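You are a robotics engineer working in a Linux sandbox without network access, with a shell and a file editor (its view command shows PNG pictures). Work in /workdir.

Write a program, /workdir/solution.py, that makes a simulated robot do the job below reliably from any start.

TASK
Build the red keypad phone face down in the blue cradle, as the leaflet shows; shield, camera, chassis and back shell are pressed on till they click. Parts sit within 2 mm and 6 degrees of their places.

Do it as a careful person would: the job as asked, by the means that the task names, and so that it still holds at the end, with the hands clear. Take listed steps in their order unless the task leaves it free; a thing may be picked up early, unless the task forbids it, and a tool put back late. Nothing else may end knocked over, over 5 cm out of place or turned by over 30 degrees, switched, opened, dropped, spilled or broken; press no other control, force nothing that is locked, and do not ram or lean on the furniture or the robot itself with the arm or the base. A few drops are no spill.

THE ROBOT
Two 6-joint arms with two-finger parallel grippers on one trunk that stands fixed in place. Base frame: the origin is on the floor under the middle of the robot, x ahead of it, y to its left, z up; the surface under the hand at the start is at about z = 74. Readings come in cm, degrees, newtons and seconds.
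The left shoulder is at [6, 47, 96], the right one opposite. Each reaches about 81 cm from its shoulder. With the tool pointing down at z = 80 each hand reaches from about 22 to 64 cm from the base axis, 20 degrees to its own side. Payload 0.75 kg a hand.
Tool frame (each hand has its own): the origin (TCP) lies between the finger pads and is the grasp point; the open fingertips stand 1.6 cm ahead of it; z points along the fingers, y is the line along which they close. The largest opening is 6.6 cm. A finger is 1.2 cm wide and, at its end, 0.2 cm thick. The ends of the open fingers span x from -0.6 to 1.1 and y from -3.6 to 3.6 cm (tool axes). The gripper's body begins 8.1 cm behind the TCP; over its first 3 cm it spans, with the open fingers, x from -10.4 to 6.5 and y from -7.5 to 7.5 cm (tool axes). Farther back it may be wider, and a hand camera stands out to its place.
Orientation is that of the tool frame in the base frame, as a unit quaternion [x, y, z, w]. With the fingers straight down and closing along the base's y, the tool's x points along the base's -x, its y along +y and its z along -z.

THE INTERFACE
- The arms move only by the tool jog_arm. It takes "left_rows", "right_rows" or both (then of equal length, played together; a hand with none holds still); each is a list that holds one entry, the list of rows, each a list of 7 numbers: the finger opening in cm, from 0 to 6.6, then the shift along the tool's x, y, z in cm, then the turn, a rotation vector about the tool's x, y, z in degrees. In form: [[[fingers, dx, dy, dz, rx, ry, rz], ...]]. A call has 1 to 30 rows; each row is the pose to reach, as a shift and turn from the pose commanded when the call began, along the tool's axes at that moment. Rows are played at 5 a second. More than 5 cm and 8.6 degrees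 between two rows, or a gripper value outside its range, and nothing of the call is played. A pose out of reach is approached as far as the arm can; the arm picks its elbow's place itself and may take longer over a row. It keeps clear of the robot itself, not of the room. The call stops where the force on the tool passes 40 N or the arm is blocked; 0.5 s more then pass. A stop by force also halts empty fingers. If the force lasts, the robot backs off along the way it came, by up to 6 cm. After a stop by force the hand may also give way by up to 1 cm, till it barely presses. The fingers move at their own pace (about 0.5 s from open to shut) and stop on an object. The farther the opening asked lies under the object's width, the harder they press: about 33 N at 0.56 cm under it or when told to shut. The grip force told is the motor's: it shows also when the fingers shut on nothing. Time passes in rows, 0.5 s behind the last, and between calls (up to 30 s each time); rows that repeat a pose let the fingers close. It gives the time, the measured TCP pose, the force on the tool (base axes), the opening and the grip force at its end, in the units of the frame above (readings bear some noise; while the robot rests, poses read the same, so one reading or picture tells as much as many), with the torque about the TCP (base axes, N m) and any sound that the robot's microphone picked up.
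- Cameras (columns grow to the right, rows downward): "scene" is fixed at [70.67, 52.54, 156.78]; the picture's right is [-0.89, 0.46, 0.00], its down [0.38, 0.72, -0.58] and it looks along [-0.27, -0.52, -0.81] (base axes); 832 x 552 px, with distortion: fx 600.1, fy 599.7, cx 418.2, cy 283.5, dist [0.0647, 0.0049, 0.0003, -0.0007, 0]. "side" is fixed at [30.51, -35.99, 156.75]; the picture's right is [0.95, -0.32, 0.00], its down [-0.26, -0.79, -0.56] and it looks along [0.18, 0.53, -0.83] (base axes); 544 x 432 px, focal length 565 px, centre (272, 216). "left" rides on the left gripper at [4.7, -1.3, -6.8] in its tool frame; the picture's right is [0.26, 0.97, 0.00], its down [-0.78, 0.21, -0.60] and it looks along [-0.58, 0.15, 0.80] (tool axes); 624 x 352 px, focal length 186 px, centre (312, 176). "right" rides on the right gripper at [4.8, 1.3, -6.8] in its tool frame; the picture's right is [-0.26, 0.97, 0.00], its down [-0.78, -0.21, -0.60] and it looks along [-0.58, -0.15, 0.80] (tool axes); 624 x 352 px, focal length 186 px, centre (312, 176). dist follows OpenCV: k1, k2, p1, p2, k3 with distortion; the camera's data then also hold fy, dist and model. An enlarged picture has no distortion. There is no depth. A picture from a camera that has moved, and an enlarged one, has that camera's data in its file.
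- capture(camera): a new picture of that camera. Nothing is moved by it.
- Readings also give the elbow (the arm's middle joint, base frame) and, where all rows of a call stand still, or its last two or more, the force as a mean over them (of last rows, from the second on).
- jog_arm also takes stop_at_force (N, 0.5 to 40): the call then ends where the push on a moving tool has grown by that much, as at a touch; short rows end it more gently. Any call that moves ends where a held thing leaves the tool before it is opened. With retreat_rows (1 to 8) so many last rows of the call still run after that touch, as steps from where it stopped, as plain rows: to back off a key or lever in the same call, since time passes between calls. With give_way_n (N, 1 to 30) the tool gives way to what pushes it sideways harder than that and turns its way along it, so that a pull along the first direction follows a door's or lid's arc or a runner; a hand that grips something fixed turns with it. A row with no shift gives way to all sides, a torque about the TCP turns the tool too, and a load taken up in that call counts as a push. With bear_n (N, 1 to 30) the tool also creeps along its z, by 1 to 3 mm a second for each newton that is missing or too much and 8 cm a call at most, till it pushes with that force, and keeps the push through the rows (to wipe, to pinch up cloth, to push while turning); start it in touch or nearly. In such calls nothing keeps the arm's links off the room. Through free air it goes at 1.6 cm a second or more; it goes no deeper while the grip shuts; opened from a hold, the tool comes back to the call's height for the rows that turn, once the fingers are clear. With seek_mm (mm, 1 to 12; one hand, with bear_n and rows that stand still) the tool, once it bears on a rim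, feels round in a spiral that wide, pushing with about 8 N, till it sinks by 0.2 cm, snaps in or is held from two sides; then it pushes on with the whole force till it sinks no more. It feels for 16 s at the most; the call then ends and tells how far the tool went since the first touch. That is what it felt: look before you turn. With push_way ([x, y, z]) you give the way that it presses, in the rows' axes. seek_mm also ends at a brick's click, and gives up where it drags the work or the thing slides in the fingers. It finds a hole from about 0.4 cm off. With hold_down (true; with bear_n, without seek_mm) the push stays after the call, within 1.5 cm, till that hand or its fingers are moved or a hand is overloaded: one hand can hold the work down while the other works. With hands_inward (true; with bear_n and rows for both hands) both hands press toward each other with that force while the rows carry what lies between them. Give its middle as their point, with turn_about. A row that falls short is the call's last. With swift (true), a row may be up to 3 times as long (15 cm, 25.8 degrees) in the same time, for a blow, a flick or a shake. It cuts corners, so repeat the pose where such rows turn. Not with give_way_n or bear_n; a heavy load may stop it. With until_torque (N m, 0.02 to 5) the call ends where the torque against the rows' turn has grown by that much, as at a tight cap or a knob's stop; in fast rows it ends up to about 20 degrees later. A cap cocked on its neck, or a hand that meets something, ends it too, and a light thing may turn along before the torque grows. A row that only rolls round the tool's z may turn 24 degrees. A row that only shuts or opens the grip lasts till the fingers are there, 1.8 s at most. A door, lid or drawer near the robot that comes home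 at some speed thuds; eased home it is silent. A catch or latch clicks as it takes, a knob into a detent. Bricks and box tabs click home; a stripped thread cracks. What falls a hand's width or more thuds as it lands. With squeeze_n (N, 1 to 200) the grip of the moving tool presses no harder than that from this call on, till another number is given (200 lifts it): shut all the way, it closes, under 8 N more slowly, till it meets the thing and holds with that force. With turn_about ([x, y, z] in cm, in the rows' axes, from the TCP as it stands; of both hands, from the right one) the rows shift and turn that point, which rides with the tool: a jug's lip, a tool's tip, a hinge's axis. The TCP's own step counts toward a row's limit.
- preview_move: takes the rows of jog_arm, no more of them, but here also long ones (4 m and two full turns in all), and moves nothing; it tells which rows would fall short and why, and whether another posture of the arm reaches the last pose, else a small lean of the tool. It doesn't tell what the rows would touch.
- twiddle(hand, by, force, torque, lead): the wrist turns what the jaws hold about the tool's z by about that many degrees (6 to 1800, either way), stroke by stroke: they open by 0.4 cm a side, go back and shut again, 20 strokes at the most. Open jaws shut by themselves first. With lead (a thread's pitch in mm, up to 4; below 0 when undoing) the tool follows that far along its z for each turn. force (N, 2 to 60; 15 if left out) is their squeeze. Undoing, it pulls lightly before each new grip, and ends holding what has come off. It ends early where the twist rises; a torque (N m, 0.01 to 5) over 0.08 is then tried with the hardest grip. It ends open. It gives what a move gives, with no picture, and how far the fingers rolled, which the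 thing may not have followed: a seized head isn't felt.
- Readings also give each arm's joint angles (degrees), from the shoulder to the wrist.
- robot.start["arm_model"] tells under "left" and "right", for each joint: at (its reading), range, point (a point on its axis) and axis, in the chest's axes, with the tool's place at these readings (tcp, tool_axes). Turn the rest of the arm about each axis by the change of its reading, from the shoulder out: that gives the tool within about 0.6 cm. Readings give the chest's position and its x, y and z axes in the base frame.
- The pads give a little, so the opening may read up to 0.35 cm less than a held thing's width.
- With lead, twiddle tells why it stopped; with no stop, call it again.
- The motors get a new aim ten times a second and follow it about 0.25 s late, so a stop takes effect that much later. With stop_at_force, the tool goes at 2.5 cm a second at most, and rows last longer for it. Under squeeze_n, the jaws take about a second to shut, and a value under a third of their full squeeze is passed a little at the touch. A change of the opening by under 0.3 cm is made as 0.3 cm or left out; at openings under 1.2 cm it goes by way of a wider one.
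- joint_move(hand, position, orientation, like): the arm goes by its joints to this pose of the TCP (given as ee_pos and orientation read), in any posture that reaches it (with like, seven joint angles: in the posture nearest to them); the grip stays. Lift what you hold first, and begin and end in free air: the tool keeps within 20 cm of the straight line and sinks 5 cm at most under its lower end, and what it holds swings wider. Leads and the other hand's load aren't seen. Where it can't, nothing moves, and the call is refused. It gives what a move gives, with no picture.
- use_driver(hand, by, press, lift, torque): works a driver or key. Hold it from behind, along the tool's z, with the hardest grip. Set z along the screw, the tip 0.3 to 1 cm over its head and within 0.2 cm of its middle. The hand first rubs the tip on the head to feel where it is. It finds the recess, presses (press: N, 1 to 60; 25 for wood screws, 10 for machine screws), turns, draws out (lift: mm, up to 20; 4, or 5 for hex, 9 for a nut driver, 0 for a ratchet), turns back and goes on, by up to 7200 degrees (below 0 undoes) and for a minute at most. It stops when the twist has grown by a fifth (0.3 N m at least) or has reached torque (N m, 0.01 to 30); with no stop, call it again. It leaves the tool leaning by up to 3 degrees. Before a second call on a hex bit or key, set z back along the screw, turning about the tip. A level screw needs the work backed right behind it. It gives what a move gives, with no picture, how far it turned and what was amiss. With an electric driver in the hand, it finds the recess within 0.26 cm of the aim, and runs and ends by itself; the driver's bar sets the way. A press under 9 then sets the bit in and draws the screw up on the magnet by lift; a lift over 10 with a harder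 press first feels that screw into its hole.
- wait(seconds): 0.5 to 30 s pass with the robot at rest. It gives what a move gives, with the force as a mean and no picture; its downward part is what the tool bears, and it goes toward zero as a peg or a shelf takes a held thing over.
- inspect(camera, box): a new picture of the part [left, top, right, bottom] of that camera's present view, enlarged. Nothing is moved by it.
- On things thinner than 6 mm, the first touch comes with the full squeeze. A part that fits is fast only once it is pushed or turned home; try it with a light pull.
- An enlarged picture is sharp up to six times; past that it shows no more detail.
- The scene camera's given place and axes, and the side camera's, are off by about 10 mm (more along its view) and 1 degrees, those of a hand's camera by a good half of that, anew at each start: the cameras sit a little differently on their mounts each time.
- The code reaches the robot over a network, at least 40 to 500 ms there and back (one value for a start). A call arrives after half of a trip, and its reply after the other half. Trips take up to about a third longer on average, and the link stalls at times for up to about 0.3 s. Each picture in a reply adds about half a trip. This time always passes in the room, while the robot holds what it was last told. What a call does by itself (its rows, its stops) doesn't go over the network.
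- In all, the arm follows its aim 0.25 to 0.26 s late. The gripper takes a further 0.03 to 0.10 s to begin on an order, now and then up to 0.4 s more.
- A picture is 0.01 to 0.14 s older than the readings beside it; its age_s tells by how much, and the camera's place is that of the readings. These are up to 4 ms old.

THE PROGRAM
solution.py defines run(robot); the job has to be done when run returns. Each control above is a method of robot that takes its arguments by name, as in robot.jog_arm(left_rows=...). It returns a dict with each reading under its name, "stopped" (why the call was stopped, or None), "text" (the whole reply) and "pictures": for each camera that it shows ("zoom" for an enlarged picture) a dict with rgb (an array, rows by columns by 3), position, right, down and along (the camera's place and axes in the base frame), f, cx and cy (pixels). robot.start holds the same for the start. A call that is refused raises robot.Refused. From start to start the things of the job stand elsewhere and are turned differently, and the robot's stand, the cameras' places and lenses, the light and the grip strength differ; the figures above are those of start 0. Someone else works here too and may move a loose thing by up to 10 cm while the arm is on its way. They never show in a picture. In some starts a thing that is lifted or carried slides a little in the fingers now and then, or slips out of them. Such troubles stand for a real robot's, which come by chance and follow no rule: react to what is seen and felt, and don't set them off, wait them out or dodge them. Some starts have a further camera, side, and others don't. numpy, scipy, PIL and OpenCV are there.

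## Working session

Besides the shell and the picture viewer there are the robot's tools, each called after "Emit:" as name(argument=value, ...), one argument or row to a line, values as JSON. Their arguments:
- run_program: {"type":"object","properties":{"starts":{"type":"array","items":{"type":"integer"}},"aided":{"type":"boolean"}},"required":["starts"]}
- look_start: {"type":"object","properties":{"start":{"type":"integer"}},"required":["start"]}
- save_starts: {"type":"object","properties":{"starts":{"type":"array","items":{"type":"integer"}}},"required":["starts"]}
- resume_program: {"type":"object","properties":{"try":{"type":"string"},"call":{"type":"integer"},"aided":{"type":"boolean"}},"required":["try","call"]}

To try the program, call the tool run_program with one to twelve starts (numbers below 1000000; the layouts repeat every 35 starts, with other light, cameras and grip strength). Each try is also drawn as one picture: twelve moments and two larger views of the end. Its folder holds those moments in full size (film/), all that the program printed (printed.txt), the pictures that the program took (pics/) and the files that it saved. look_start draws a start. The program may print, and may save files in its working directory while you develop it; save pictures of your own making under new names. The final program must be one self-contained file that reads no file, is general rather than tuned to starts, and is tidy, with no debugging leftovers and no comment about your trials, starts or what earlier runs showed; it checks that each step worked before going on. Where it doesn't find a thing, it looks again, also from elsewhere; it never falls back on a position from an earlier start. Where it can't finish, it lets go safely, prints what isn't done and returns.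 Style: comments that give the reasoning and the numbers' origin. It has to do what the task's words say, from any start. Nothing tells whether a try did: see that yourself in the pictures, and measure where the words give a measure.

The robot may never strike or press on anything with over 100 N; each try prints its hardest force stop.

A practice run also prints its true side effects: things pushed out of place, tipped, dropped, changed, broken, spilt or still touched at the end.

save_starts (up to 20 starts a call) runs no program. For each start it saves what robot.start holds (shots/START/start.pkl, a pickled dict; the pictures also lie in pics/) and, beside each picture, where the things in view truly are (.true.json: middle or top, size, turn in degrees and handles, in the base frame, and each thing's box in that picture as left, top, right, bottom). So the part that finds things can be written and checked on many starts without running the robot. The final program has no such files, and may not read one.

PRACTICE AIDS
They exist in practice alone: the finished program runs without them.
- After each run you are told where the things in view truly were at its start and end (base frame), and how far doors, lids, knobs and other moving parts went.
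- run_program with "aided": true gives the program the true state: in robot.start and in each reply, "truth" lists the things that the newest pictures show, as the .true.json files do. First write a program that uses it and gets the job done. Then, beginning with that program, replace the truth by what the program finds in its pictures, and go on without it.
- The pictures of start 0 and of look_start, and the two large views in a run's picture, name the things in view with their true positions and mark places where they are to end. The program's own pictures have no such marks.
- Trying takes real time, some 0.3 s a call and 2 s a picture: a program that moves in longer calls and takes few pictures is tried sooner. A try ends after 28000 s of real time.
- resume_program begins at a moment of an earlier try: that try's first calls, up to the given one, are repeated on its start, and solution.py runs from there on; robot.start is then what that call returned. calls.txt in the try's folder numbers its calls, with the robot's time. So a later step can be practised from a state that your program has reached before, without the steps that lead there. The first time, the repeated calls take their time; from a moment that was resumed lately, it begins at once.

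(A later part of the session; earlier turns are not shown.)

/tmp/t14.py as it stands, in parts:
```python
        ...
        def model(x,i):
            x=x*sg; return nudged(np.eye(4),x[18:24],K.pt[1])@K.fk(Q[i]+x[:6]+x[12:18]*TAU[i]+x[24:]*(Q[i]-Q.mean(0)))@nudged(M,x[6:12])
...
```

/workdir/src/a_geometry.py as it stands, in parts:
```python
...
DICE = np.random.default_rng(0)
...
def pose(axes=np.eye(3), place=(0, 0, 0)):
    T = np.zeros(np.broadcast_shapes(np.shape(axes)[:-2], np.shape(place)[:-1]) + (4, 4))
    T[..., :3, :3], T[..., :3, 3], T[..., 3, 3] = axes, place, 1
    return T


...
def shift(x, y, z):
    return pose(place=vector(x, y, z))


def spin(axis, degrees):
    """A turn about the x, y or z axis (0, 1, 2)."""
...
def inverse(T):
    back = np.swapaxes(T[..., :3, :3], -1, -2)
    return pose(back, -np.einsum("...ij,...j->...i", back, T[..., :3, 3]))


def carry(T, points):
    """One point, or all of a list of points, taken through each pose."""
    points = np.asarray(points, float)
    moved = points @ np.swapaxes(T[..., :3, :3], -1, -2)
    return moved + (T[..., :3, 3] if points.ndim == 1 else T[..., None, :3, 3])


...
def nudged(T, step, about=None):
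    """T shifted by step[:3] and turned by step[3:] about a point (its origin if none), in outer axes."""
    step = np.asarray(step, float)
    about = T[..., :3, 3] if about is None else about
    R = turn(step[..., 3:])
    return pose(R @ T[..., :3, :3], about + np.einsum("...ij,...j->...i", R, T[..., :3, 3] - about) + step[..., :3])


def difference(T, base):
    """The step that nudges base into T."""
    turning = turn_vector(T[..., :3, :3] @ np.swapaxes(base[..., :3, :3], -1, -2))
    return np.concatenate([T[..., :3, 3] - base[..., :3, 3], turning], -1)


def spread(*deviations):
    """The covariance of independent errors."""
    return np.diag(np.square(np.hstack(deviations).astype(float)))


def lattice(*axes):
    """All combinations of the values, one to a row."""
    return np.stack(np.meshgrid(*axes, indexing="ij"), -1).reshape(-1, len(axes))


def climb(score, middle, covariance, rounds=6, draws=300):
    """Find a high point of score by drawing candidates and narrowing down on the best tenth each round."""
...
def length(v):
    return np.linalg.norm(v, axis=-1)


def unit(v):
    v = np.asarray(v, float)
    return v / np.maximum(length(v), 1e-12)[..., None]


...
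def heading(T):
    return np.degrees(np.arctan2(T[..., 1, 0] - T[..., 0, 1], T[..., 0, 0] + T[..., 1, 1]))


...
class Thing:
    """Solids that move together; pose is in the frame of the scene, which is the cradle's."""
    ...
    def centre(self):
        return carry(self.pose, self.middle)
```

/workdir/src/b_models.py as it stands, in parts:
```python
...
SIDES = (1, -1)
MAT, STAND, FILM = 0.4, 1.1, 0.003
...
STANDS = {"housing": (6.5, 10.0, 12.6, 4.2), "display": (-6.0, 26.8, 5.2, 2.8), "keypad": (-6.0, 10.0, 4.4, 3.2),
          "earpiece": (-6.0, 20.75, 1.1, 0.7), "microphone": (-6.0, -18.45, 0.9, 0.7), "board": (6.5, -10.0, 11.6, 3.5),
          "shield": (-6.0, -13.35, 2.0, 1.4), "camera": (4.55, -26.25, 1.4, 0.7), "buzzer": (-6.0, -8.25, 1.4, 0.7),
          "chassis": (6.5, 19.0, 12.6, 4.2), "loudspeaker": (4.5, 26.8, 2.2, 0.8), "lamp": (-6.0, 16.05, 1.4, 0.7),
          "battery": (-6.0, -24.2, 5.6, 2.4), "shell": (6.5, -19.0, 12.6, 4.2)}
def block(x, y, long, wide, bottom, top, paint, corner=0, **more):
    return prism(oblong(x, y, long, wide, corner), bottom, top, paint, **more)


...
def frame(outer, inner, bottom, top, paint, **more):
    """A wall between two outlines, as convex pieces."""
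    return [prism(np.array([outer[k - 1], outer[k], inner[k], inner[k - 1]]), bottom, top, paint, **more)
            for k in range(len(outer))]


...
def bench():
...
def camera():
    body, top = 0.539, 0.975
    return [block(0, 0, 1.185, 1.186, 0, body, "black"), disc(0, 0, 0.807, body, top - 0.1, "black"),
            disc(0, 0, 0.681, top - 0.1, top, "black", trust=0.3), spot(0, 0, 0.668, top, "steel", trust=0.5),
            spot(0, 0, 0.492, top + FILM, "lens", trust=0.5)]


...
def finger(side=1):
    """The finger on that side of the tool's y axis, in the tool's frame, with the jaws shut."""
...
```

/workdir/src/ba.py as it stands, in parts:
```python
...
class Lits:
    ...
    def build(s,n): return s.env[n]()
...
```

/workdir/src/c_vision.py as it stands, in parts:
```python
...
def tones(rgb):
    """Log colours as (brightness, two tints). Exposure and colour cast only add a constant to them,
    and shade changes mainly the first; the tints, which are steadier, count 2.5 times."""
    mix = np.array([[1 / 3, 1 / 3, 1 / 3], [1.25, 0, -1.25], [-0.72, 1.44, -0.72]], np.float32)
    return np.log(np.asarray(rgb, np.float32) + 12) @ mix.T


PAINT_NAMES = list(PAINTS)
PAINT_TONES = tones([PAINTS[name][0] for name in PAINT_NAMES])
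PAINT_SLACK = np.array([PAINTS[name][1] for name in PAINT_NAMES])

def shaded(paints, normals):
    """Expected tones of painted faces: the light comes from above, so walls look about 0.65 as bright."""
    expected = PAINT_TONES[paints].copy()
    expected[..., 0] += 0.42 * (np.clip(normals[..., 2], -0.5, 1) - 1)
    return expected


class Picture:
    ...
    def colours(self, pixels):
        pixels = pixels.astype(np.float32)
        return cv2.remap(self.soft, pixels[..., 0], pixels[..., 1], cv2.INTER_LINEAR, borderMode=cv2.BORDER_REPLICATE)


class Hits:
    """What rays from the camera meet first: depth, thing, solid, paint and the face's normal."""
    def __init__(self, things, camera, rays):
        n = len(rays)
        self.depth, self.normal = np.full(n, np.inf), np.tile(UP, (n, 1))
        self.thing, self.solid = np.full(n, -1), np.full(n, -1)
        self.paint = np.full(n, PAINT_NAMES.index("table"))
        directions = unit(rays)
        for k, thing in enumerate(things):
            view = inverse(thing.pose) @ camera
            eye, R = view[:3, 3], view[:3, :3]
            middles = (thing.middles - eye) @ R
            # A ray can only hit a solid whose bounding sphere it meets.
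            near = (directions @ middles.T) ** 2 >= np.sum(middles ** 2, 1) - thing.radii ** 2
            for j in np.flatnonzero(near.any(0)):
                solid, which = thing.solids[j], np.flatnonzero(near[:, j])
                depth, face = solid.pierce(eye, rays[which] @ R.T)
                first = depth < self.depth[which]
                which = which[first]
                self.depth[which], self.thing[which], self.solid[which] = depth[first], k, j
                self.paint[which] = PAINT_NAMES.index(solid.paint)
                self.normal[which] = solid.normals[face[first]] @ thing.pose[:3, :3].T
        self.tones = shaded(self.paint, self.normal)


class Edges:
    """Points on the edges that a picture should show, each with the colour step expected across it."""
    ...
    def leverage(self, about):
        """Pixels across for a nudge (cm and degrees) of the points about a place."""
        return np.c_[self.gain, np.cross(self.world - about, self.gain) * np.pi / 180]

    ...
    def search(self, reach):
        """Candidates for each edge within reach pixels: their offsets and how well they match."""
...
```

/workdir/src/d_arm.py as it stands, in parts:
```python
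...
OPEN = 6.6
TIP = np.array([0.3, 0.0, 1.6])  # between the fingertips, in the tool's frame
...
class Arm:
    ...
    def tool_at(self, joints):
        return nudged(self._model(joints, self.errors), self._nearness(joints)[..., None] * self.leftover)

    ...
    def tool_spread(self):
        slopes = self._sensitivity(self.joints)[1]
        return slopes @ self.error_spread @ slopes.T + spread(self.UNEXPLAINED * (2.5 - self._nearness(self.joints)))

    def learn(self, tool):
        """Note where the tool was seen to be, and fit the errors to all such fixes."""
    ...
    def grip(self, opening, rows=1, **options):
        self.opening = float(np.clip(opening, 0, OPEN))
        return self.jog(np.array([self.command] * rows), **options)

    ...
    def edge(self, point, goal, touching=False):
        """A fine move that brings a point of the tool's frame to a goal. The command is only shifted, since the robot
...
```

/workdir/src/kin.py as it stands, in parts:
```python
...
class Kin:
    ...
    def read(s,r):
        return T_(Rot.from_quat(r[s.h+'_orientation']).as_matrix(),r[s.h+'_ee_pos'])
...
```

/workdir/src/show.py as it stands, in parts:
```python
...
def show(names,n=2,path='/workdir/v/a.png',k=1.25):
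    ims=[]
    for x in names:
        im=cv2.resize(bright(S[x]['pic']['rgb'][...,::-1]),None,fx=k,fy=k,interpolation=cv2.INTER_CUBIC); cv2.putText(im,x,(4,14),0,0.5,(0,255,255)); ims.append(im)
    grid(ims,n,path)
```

View /workdir/v/a.png

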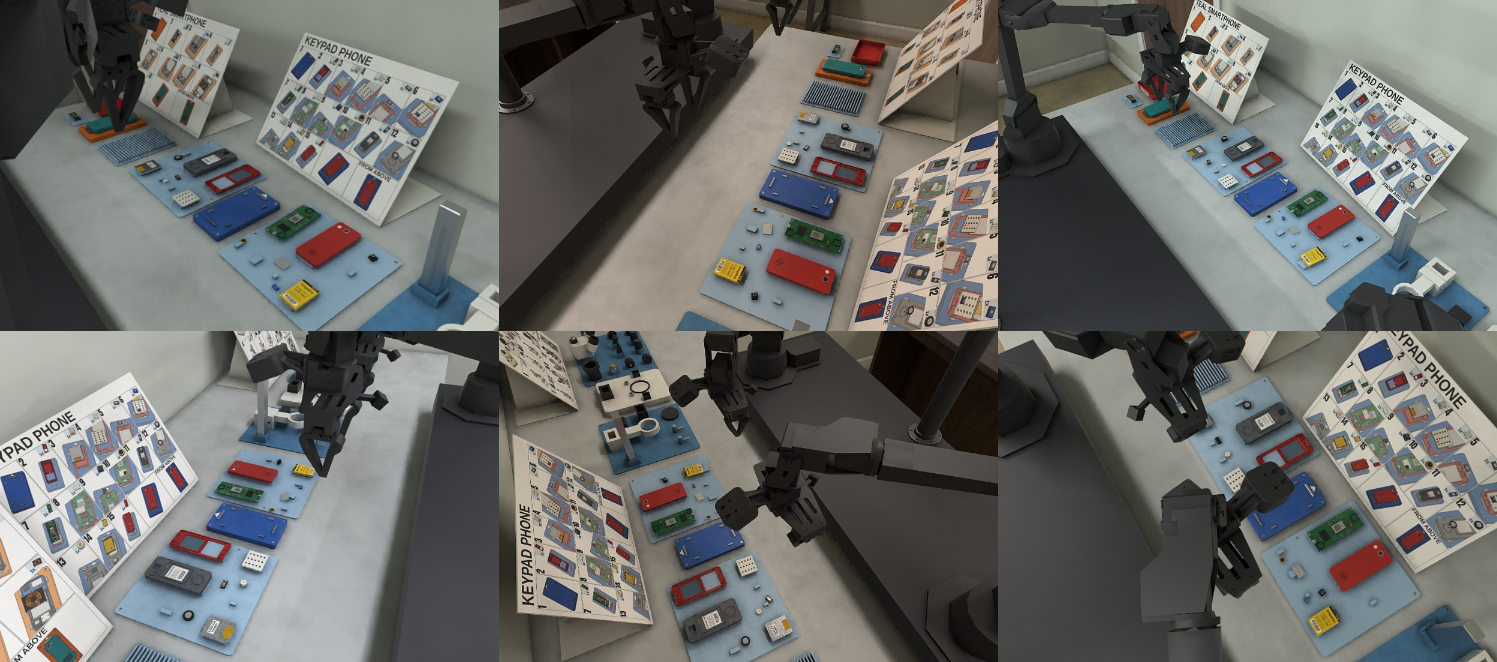

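```bash
cd /workdir/src; cat > e_space.py <<'E'
from a_geometry import *
from b_models import *
from c_vision import *
from d_arm import *

# ------------------------------------------------------- parts and free space


class Part(Thing):
    """A part of the phone. seat is its place in the frame of its host; it looks the same every period degrees."""

    def __init__(self, build, host, seat, period=360, clicks=False, hollow=False, body=None):
        x, y = STANDS[build.__name__][:2]
        super().__init__(build.__name__, build(), shift(x, y, STAND))
        self.host, self.seat, self.period, self.clicks = host, shift(*seat), period, clicks
        self.body = body or self.solids[0]  # what the fingers may grip
        self.known, self.grip, self.spread = False, None, spread(np.ones(6))
        self._sample_faces()
        # Points that may touch a support. A hollow part rests on its rim alone.
        step = max(0.15, self.size[0] / 60)
        outline = cv2.convexHull(self.corners[:, :2].astype(np.float32))[:, 0]
        rim = np.vstack([np.linspace(a, b, int(length(b - a) / step) + 1, False) for a, b in zip(outline, np.roll(outline, 1, 0))])
        upper = self.body.corners[:, 2].max()
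        sole = self.points[(self.normals[:, 2] < -0.9) & (not hollow)]
        crown = self.points[self.points[:, 2] > upper - 0.01]
        self.feet = np.vstack([np.c_[rim, np.full(len(rim), z)] for z in (0, upper)] + [sole[::2], crown[::4]])

    def _sample_faces(self):
        """Evenly spread points on the outside, with paint and normal, found by rays from six sides."""
        self.step = np.sqrt(self.size[0] * self.size[1] / np.clip(25 * self.size[0] * self.size[1], 110, 300))
        found, alone = [], [Thing("", self.solids)]
        for axis in range(3):
            counts = [1 if k == axis else max(2, round(self.size[k] / self.step)) for k in range(3)]
            grid = lattice(*[(np.arange(n) + 0.5) / n - 0.5 for n in counts]) * self.size + self.middle
            area = np.prod(self.size) / self.size[axis] / len(grid)
            for side in SIDES:
                eye = self.middle + 1000 * side * np.eye(3)[axis]
                hits = Hits(alone, pose(place=eye), grid - eye)
                good = (hits.thing == 0) & (hits.normal[:, axis] * side > 0.7)
                points = eye + hits.depth[good, None] * (grid - eye)[good]
                found.append((points, hits.normal[good], hits.paint[good], area / np.abs(hits.normal[good, axis])))
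        self.points, self.normals, self.paints, self.areas = map(np.concatenate, zip(*found))

    def twin(self, T, like):
        """Of the poses that look like T, the one turned least from another pose."""
        turned = heading(inverse(T) @ like)
        return T @ spin(2, np.round(turned / self.period) * self.period if self.period else turned)

    def goal(self, like=None):
        return self.twin(self.host.pose @ self.seat, self.pose if like is None else like)


def kit():
    """The bench, and the parts in the order of the leaflet."""
    cradle = Thing("bench", bench())
    front = Part(housing, cradle, (0, 0, 1.374), body=block(0, 0, 12.4, 5.4, 0, 0.35, "red", 0.7))
    # The board is only 1 mm thick: the fingertips must reach down past its edge.
    main = Part(board, front, (0, 0, 0.6), body=block(0, 0, 11.4, 4.7, -0.3, 0.09, "green"))
    inner = Part(chassis, front, (0, 0, 0.35), clicks=True, hollow=True)
    return cradle, [
        front, Part(display, front, (2.0, 0, 0.135)), Part(keypad, front, (-2.9, 0, 0)),
        Part(earpiece, front, (5.29, 0, 0.135), 180), Part(microphone, front, (-5.58, 0, 0.135), 180), main,
        Part(shield, main, (-2.8, 0, 0.09), 180, clicks=True, hollow=True), Part(camera, main, (4.81, 0, 0.09), 90, clicks=True),
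        Part(buzzer, main, (-4.7, -1.3, 0.09), 0), inner, Part(loudspeaker, inner, (-4.3, 0, 0.92), 0),
        Part(lamp, inner, (4.7, 1.6, 0.92), 0), Part(battery, inner, (0.41, 0, 0.92)),
        Part(shell, inner, (0, 0, 0.92), clicks=True, hollow=True)]


class Relief:
    """The height of things over the table, on a grid. margin widens them (or narrows them, if negative)."""

    CELL, CORNER, SHAPE = 0.05, np.array([-25.0, -42.0]), (1000, 1680)
    # Room that is not ours: the neighbouring kits, one with a tall column, and the leaflet, which leans back.
    KEEP_OUT = [block(0, 38.5, 24, 14, 0, 3, "table"), block(0, -38.5, 24, 14, 0, 5.5, "table"),
                block(10.5, -36.8, 5, 4, 0, 19, "table"), *[block(26 + k, 0, 20, 90, 0, 2 * k + 1, "table") for k in range(9)]]

    def __init__(self, things, margin=0.0):
        self.map = np.zeros(self.SHAPE, np.float32)
        bodies = [solid.corners for solid in self.KEEP_OUT]
        bodies += [carry(thing.pose, solid.corners) for thing in things for solid in thing.solids if not solid.flat]
        for corners in sorted(bodies, key=lambda corners: corners[:, 2].max()):
            outline = np.rint(16 * (corners[:, 1::-1] - self.CORNER[::-1]) / self.CELL).astype(np.int32)
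            cv2.fillConvexPoly(self.map, cv2.convexHull(outline), float(corners[:, 2].max()), shift=4)
        square = np.ones((2 * round(abs(margin) / self.CELL) + 1,) * 2, np.uint8)
        self.map = (cv2.dilate if margin > 0 else cv2.erode)(self.map, square)

    def at(self, points):
        cells = np.clip(((points[..., :2] - self.CORNER) / self.CELL + 0.5).astype(int), 0, np.array(self.SHAPE) - 1)
        return self.map[cells[..., 0], cells[..., 1]]

    def depth(self, poses, points):
        """For each pose, how far its deepest point lies below the relief; negative if all are clear of it."""
        flat = poses.reshape(-1, 4, 4)
        batches = (carry(flat[k:k + 500], points) for k in range(0, len(flat), 500))
        return np.concatenate([(self.at(p) - p[..., 2]).max(-1) for p in batches]).reshape(poses.shape[:-2])

    def rest(self, part, poses, slack):
        """The poses let down till the part touches, and how far its middle then lies within the points of touch."""
        feet = carry(poses, part.feet)
        sunk = self.at(feet) - feet[..., 2]
        deepest = sunk.max(-1)
        ways = spin(2, np.arange(0, 360, 30))[:, :2, 0]
        reach = (feet[..., :2] - carry(poses, part.middle)[..., None, :2]).astype(np.float32) @ ways.T.astype(np.float32)
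        reach[sunk < deepest[..., None] - slack] = -9
        return shift(0, 0, deepest) @ poses, reach.max(-2).min(-1)


def finger_points(*gaps):
    """Points round both fingers, closer toward the tips, in the tool's frame."""
    low, high = finger()[0].corners.reshape(2, 4, 3)
    rings = []
    for back in (0, 0.15, 0.35, 0.6, 0.9, 1.3, 1.8, 2.4, 3.2, 4.1):
        corners = high + (low - high) * back / (high[0, 2] - low[0, 2])
        rings += [np.linspace(a, b, int(length(b - a) / (0.13 + 0.3 * back)) + 1, False) for a, b in zip(corners, np.roll(corners, 1, 0))]
    return np.vstack([(np.vstack(rings) + [0, gap / 2, 0]) * [1, side, 1] for gap in gaps for side in SIDES])


# The front of the gripper's body and of its camera, as the robot's description gives them.
BODY_POINTS = np.vstack([lattice(np.linspace(-10.4, 6.5, 9), np.linspace(-7.5, 7.5, 8), [-8.1, -11.0]),
                         lattice([4.8, 7.0], [-3.5, 0, 3.5], [-5.5]), lattice([-2.7, 0, 2.3], np.linspace(-6.5, 6.5, 7), [-5.0])])
E
cat > f_scene.py <<'E'
from e_space import *

# ---------------------------------------------------------------- the scene


def misfit(seen, expected, slack):
    """How badly seen tones fit the expected ones, up to 4 (a different thing). Shade can darken anything."""
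    off = seen - expected
    bright = off[..., 0] / np.where(off[..., 0] < 0, slack + 0.15, 0.7 * slack)
    return np.minimum(0.5 * bright ** 2 + 0.5 * (off[..., 1] ** 2 + off[..., 2] ** 2) / 0.13 ** 2, 4)


def weigh(offsets, matches, expected, deviation):
    """Blend the candidates of each edge near its expected offset: the offset, and how sure it is."""
    weights = matches * np.exp(-0.5 * ((offsets - expected[:, None]) / np.reshape(deviation, (-1, 1))) ** 2)
    total = weights.sum(1)
    return (weights * offsets).sum(1) / np.maximum(total, 1e-9), total / (total + 0.15)


def on_bench(points):
    return (points[..., 0] > -24) & (points[..., 0] < 15.5) & (np.abs(points[..., 1]) < 31.5)


class Backdrop:
    """What a picture should show of the known things, set against what it does show."""

    STEP = 4

    def __init__(self, picture, camera, things):
        self.picture, self.camera = picture, camera
        shape = picture.size[::-1] // self.STEP
        rays = picture.rays(lattice(*map(np.arange, shape))[:, ::-1] * self.STEP + (self.STEP - 1) / 2)
        hits = Hits(things, camera, rays)
        downward = np.maximum(-rays @ camera[2, :3], 1e-3)
        depth = np.minimum(hits.depth, camera[2, 3] / downward)
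        self.points, self.expected = carry(camera, rays * depth[:, None]), hits.tones
        # The fingers are bulkier than their model toward their roots.
        fingers = (hits.paint == PAINT_NAMES.index("finger")).reshape(shape).astype(np.uint8)
        roots = cv2.dilate(fingers * (depth.reshape(shape) < 5), np.ones((11, 11), np.uint8))
        self.open = (fingers | roots).ravel() == 0
        self.usable = self.open & on_bench(self.points)
        coarse = tones(cv2.resize(picture.soft, shape[::-1], interpolation=cv2.INTER_AREA)).reshape(-1, 3)
        # Exposure and colour cast: the common offset of all tones.
        cast = np.median((coarse - hits.tones)[self.usable], 0) if self.usable.any() else 0
        self.seen = tones(picture.soft) - np.float32(cast)
        expected, slack, self.depth, self.valid = (
            np.repeat(np.repeat(layer.reshape(*shape, *layer.shape[1:]), self.STEP, 0), self.STEP, 1).astype(np.float32)
            for layer in (hits.tones, PAINT_SLACK[hits.paint], np.where(self.open, depth, 0), self.usable))
        # The model's edges may lie a few pixels off, so the best of the nearby tones counts.
        moves = [(0, 0), (0, 3), (0, -3), (3, 0), (-3, 0)]
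        self.strange = np.min([misfit(self.seen, np.roll(expected, m, (0, 1)), np.roll(slack, m, (0, 1))) for m in moves], 0)
        self.layers = np.dstack([self.seen, self.strange])

    def _lookup(self, image, pixels):
        pixels = pixels.astype(np.float32)
        return cv2.remap(image, pixels[..., 0], pixels[..., 1], cv2.INTER_LINEAR)

    def likeness(self, blur):
        """A function that tells, for camera poses, how well the picture correlates with the model."""
        chosen = DICE.permutation(np.flatnonzero(self.usable))[:700]
        points, expected = self.points[chosen], self.expected[chosen]
        mask = (self.depth > 0).astype(np.float32)[..., None]
        image = cv2.GaussianBlur(np.dstack([self.seen * mask, mask]), (0, 0), blur)

        def score(cameras):
            found = self._lookup(image, self.picture.pixels(carry(inverse(cameras), points)))
            weight = found[..., 3:] + 1e-4
            a, b = (t - np.sum(weight * t, 1, keepdims=True) / weight.sum(1, keepdims=True) for t in (found[..., :3] / weight, expected))
            ab, aa, bb = (np.sum(weight * t, (1, 2)) for t in (a * b, a * a, b * b))
            return ab / np.sqrt(aa * bb + 1e-9) * weight.mean((1, 2)) ** 0.3
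        return score

    def spots(self, part):
        """Places where something of the part's colours and size lies that the model doesn't explain, best first."""
        shares = np.bincount(part.paints, part.areas * (1 + 2 * (part.normals[:, 2] > 0.9)))
        paints = np.flatnonzero(shares > 0.05 * shares.sum())
        fits = np.min([misfit(self.seen, PAINT_TONES[k], PAINT_SLACK[k]) for k in paints], 0)
        gain = np.maximum(self.strange - fits, 0) * self.valid
        across = np.sqrt(part.size[0] * part.size[1]) * self.picture.f / np.percentile(self.depth[self.valid > 0], 30)
        response = cv2.GaussianBlur(gain, (0, 0), 0.35 * across) - cv2.GaussianBlur(gain, (0, 0), 0.9 * across)
        peaks = (response == cv2.dilate(response, np.ones((int(across) + 1,) * 2, np.uint8))) & (response > 0.1) & (self.valid > 0)
        rows, columns = np.nonzero(peaks)
        points = carry(self.camera, self.picture.rays(np.c_[columns, rows]) * self.depth[rows, columns, None])
        return points[np.argsort(-response[rows, columns] / (1 + length(points - part.centre()) / 25))]

    def support(self, part, poses):
        """For poses of a part: how much better the picture is explained with it there, per area of the part."""
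        views = inverse(self.camera) @ poses
        points = carry(views, part.points)
        normals = part.normals @ np.swapaxes(views[..., :3, :3], -1, -2)
        pixels = self.picture.pixels(points)
        found = self._lookup(self.layers, pixels)
        shown = self._lookup(self.depth, pixels) > points[..., 2] - 0.4
        expected = shaded(np.broadcast_to(part.paints, shown.shape), poses[..., None, 2, :3] @ part.normals.T)
        gain = found[..., 3] - misfit(found[..., :3], expected, PAINT_SLACK[part.paints])
        # The share of the picture that each point stands for, scaled to the distance of the first pose.
        areas = part.areas * np.maximum(-np.sum(normals * points, -1), 0) * points[0, :, 2].mean() ** 2 / points[..., 2] ** 3
        return np.sum(gain * areas * shown, -1) / (part.size[0] * part.size[1])

    def resting(self, part, spot, relief):
        """The likeliest ways for the part to lie near a spot, as (support, pose, whether it lies flat on a face)."""
        def judge(poses, flat):
            poses, margin = relief.rest(part, poses, 0.03 if flat else 0.1)
            # A part stays only where its middle is over the points that it touches.
            return self.support(part, np.vstack([anchor[None], poses]))[1:] - 2 * np.clip(-0.1 - margin, 0, 0.5), poses

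        reach, centred = 0.12 * part.size[0] + 0.08, shift(*-part.middle)
        middle = spot + unit(self.camera[:3, 3] - spot) * part.size[2]
        anchor, count = pose(place=middle) @ centred, 400
        leaning = spin(0, DICE.uniform(10, 70, 2 * count)) @ spin(2, DICE.uniform(0, 360, 2 * count))
        kinds = [(np.eye(4), True, 0), (spin(0, 180), True, 0.25), (leaning, False, 0.15)]
        if part.size[0] < 3:
            kinds.append((spin(0, 90) @ spin(2, 90 * DICE.integers(4, size=count)), True, 0.15))
        found = []
        for attitude, flat, oddness in kinds:
            draws = max(count, np.size(attitude) // 16)
            seeds = pose(place=middle + DICE.normal(0, reach, (draws, 3))) @ spin(2, DICE.uniform(0, 360, draws)) @ attitude @ centred
            values, seeds = judge(seeds, flat)
            for _ in range(2):
                seed = seeds[values.argmax()]
                doubt = spread(reach / 2, reach / 2, 0, [0, 0] if flat else [10, 10], 10)
                about = carry(seed, part.middle)
                step, value = climb(lambda steps: judge(nudged(seed, steps, about), flat)[0], np.zeros(6), doubt, 6, 120)
                found.append((value - oddness, judge(nudged(seed, step[None], about), flat)[1][0], flat))
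                values[length(difference(seeds, seed)[:, 3:]) < 60] = -9
        return sorted(found, key=lambda entry: -entry[0])


class Scene:
    """Where the parts are, kept up to date from the hand cameras."""

    # Between two looks a part may have been nudged; this also lets the nearest view outweigh older ones.
    DRIFT = spread(0.03, 0.03, 0.005, 0.1, 0.1, 0.4)
    LYING = spread(0.1, 0.1, 0.015, 0.3, 0.3, 3)
    LOOSE = spread(0.1, 0.1, 0.1, 5, 5, 5)

    def __init__(self):
        self.bench, self.parts = kit()
        self.shares = {}

    def things(self, *but):
        return [self.bench] + [part for part in self.parts if part.known and part.grip is None and part not in but]

    def backdrop(self, arm, picture, tool, *but):
        riders = [thing for thing in arm.riders(tool) if thing not in but]
        return Backdrop(picture, tool @ arm.mount, self.things(*but) + riders)

    def align(self, arm, picture, tool, doubt):
        """A rough pose of the tool, from the match of the whole picture; for when the edges are too far off to pair."""
        for blur, draws in ((6, 900), (3, 300), (1.5, 300)):
            score, start = self.backdrop(arm, picture, tool).likeness(blur), tool
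            step = climb(lambda steps: score(nudged(start, steps) @ arm.mount), np.zeros(6), doubt, 7, draws)[0]
            tool = nudged(start, step)
            doubt = np.linalg.inv(np.linalg.inv(doubt) + spread(1 / np.r_[np.full(3, 0.25 * blur), np.full(3, 0.4 * blur)]))
        return tool

    def fit(self, arm, pictures, tool, doubt):
        """Fit the tool's pose and the parts' poses to the edges in pictures from one place; the first is a whole view.
        Notes for each thing in view what share of its edges was found, and returns the tool's pose."""
        things = self.things() + arm.riders(tool)
        used = [k for k, thing in enumerate(things) if thing not in arm.fingers]
        free = [thing for thing in things if isinstance(thing, Part)]
        column = {thing: slice(6 * k + 6, 6 * k + 12) for k, thing in enumerate(free)}
        covariance = np.zeros((6 * len(free) + 6,) * 2)
        covariance[:6, :6] = doubt
        for part in free:
            covariance[column[part], column[part]] = part.spread + self.DRIFT
        prior, gone = np.linalg.inv(covariance), np.zeros(len(covariance))
        # The arm creeps a little between the pictures.
        creeps = [inverse(arm.tool) @ arm.tool_at(picture.joints) for picture in pictures]
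        for count in (1, len(pictures), len(pictures)):
            batches = []
            for picture, creep in zip(pictures[:count], creeps):
                arm.riders(tool @ creep)
                edges = Edges(picture, tool @ creep @ arm.mount, things, used)
                slopes = np.zeros((len(edges.thing), len(prior)))
                slopes[:, :6] = -edges.leverage(tool[:3, 3])
                for part in free:
                    own = edges.thing == things.index(part)
                    slopes[own, column[part]] = edges.leverage(part.pose[:3, 3])[own]
                    slopes[own, :6] *= part is not arm.held
                deviation = np.clip(np.sqrt(np.sum(slopes @ covariance * slopes, 1)), 1.2, 9)
                offsets, matches = edges.search(int(2.5 * deviation.max(initial=1)))
                batches.append((slopes, offsets, matches, deviation, edges.weight, edges.thing))
            slopes, offsets, matches, deviation, trust, owner = map(np.concatenate, zip(*batches))
            step = np.zeros(len(prior))
            for narrowing in np.linspace(1, 0, 6):
                width = deviation ** narrowing
                targets, sure = weigh(offsets, matches, slopes @ step, width)
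                # Neighbouring points share their errors, so each counts as a third.
                weighted = slopes.T * (sure * trust / (3 * width ** 2))
                covariance = np.linalg.inv(prior + weighted @ slopes)
                step = covariance @ (weighted @ targets - prior @ gone)
            gone += step
            arm.riders(tool)
            for part in free:
                part.pose = nudged(part.pose, step[column[part]])
            if arm.held:
                arm.held.grip = inverse(tool) @ arm.held.pose
            tool = nudged(tool, step[:6])
            posterior, covariance = covariance, 4 * covariance
        arm.riders(tool)
        for part in free:
            part.spread = posterior[column[part], column[part]]
        totals, hits = (np.bincount(owner, weights, len(things)) for weights in (trust, trust * sure))
        self.shares = {thing: hit / total for thing, hit, total in zip(things, hits, totals) if total > 8}
        self.agreement = hits.sum() / (totals.sum() + 10)
        return tool

    def look(self, arm, point=None, across=None):
        """Take the whole view and, if wanted, an enlargement at a point of the scene; update the arm and the parts."""
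        pictures = [arm.picture()]
        if point is not None:
            pictures.append(arm.picture(carry(inverse(arm.tool), point), across))
        tool, doubt = arm.tool, arm.tool_spread()
        poses = [(part, part.pose, part.grip, part.spread) for part in self.parts]
        rough = np.sqrt(np.diag(doubt)[:3].sum()) > 0.3
        for attempt in range(2):
            if rough or attempt:
                wide = doubt + attempt * spread(np.ones(3), np.full(3, 2))
                tool = self.fit(arm, pictures, self.align(arm, pictures[0], tool, wide), spread(np.full(3, 0.3), np.full(3, 0.8)))
            else:
                tool = self.fit(arm, pictures, tool, doubt)
            if self.agreement > 0.45:
                arm.learn(tool)
                return pictures
            for part, *state in poses:
                part.pose, part.grip, part.spread = state
            tool = arm.tool
        return None

    def find(self, arm, part, whole):
        """Search a whole view for a part that is not where it was thought to be, and check each candidate closely."""
        before, part.known = part.pose, False
        relief = Relief(self.things(), -0.05)
        for spot in self.backdrop(arm, whole, arm.tool_at(whole.joints)).spots(part)[:3]:
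            close = arm.picture(carry(inverse(arm.tool), spot), 2 + 1.3 * part.size[0])
            value, found, flat = self.backdrop(arm, close, arm.tool).resting(part, spot, relief)[0]
            if value > 0.8:
                part.pose, part.known, part.spread = part.twin(found, before), True, self.LYING if flat else self.LOOSE
                self.fit(arm, [whole, close], arm.tool, arm.tool_spread())
                if self.shares.get(part, 0) > 0.5:
                    return True
                part.pose, part.known = before, False
        return False


def calibrate_mount(arm):
    """Find how the camera sits on the gripper, from pictures of the fingers at three openings."""
    views = []
    for opening in (1.5, 4.0, OPEN):
        arm.grip(opening, 3)
        views += [(arm.gap, picture) for picture in (arm.picture(), arm.picture(TIP, 2 + opening / 2))]
    stated, best = arm.read_mount, (0, None)
    prior = spread(1 / np.r_[np.full(3, 0.7), np.full(3, 0.5)])
    # The camera is off most along its view, so the fit starts from several places on that line.
    for along in (0, -0.8, 0.8, -1.8, 1.8):
        mount = stated @ shift(0, 0, along)
        for reach, some in ((24, views[::2]), (10, views[::2]), (8, views), (3, views)):
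            batches = []
            for arm.gap, picture in some:
                edges = Edges(picture, mount, arm.riders(np.eye(4)), [0, 1], 4)
                batches.append((-edges.leverage(mount[:3, 3]), *edges.search(reach), edges.weight))
            slopes, offsets, matches, trust = map(np.concatenate, zip(*batches))
            step = np.zeros(6)
            for width in np.geomspace(reach, max(0.9, reach / 6), 5):
                targets, sure = weigh(offsets, matches, slopes @ step, width)
                weighted = slopes.T * (sure * trust / (3 * width ** 2))
                step = np.linalg.solve(prior + weighted @ slopes, weighted @ targets - prior @ difference(mount, stated))
            mount = nudged(mount, step)
        best = max(best, (np.sum(sure * trust) / trust.sum(), mount), key=lambda entry: entry[0])
    arm.gap, arm.mount = views[-1][0], best[1]
    return best[0]
E
python3 - <<'E'
s=open('/workdir/src/c_vision.py').read()
s=s.replace('''def shaded(paints, normals):
    """Expected tones of painted faces: the light comes from above, so walls look about 0.65 as bright."""
    expected = PAINT_TONES[paints].copy()
    expected[..., 0] += 0.42 * (np.clip(normals[..., 2], -0.5, 1) - 1)
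    return expected''','''def shaded(paints, upward):
    """Expected tones of painted faces: the light comes from above, so walls look about 0.65 as bright."""
    expected = PAINT_TONES[paints]
    expected[..., 0] += 0.42 * (np.clip(upward, -0.5, 1) - 1)
    return expected''').replace("shaded(self.paint, self.normal)","shaded(self.paint, self.normal[:, 2])")
s=s.replace('''        pixels = pixels.astype(np.float32)
        return cv2.remap(self.soft,''','''        pixels = pixels.astype(np.float32)
        if not pixels.size:
            return np.zeros(pixels.shape[:-1] + (3,), np.float32)
        return cv2.remap(self.soft,''')
open('/workdir/src/c_vision.py','w').write(s)
s=open('/workdir/src/f_scene.py').read()
s=s.replace("poses[..., None, 2, :3] @ part.normals.T","poses[..., 2, :3] @ part.normals.T")
open('/workdir/src/f_scene.py','w').write(s)
E
python3 - <<'E'
import time
t=time.time()
from f_scene import *
S=Scene(); print(time.time()-t)
for p in S.parts: print(p.name,len(p.points),len(p.feet),round(p.step,2)); p.known=True
t=time.time(); R=Relief(S.things(),.1); print(time.time()-t); print(len(finger_points(1)))
cv2.imwrite('/workdir/v/a.png',cv2.applyColorMap((np.clip(R.map/3,0,1)*255).astype(np.uint8)[::-1,::-1],cv2.COLORMAP_TURBO))
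E
```

```text
0.44913673400878906
housing 503 487 0.47
display 706 459 0.26
keypad 744 462 0.25
earpiece 342 152 0.12
microphone 400 136 0.09
board 668 586 0.42
shield 322 150 0.2
camera 488 161 0.11
buzzer 248 137 0.11
chassis 720 448 0.47
loudspeaker 248 177 0.19
lamp 312 137 0.11
battery 728 465 0.25
shell 720 448 0.47
0.017140865325927734
264
```

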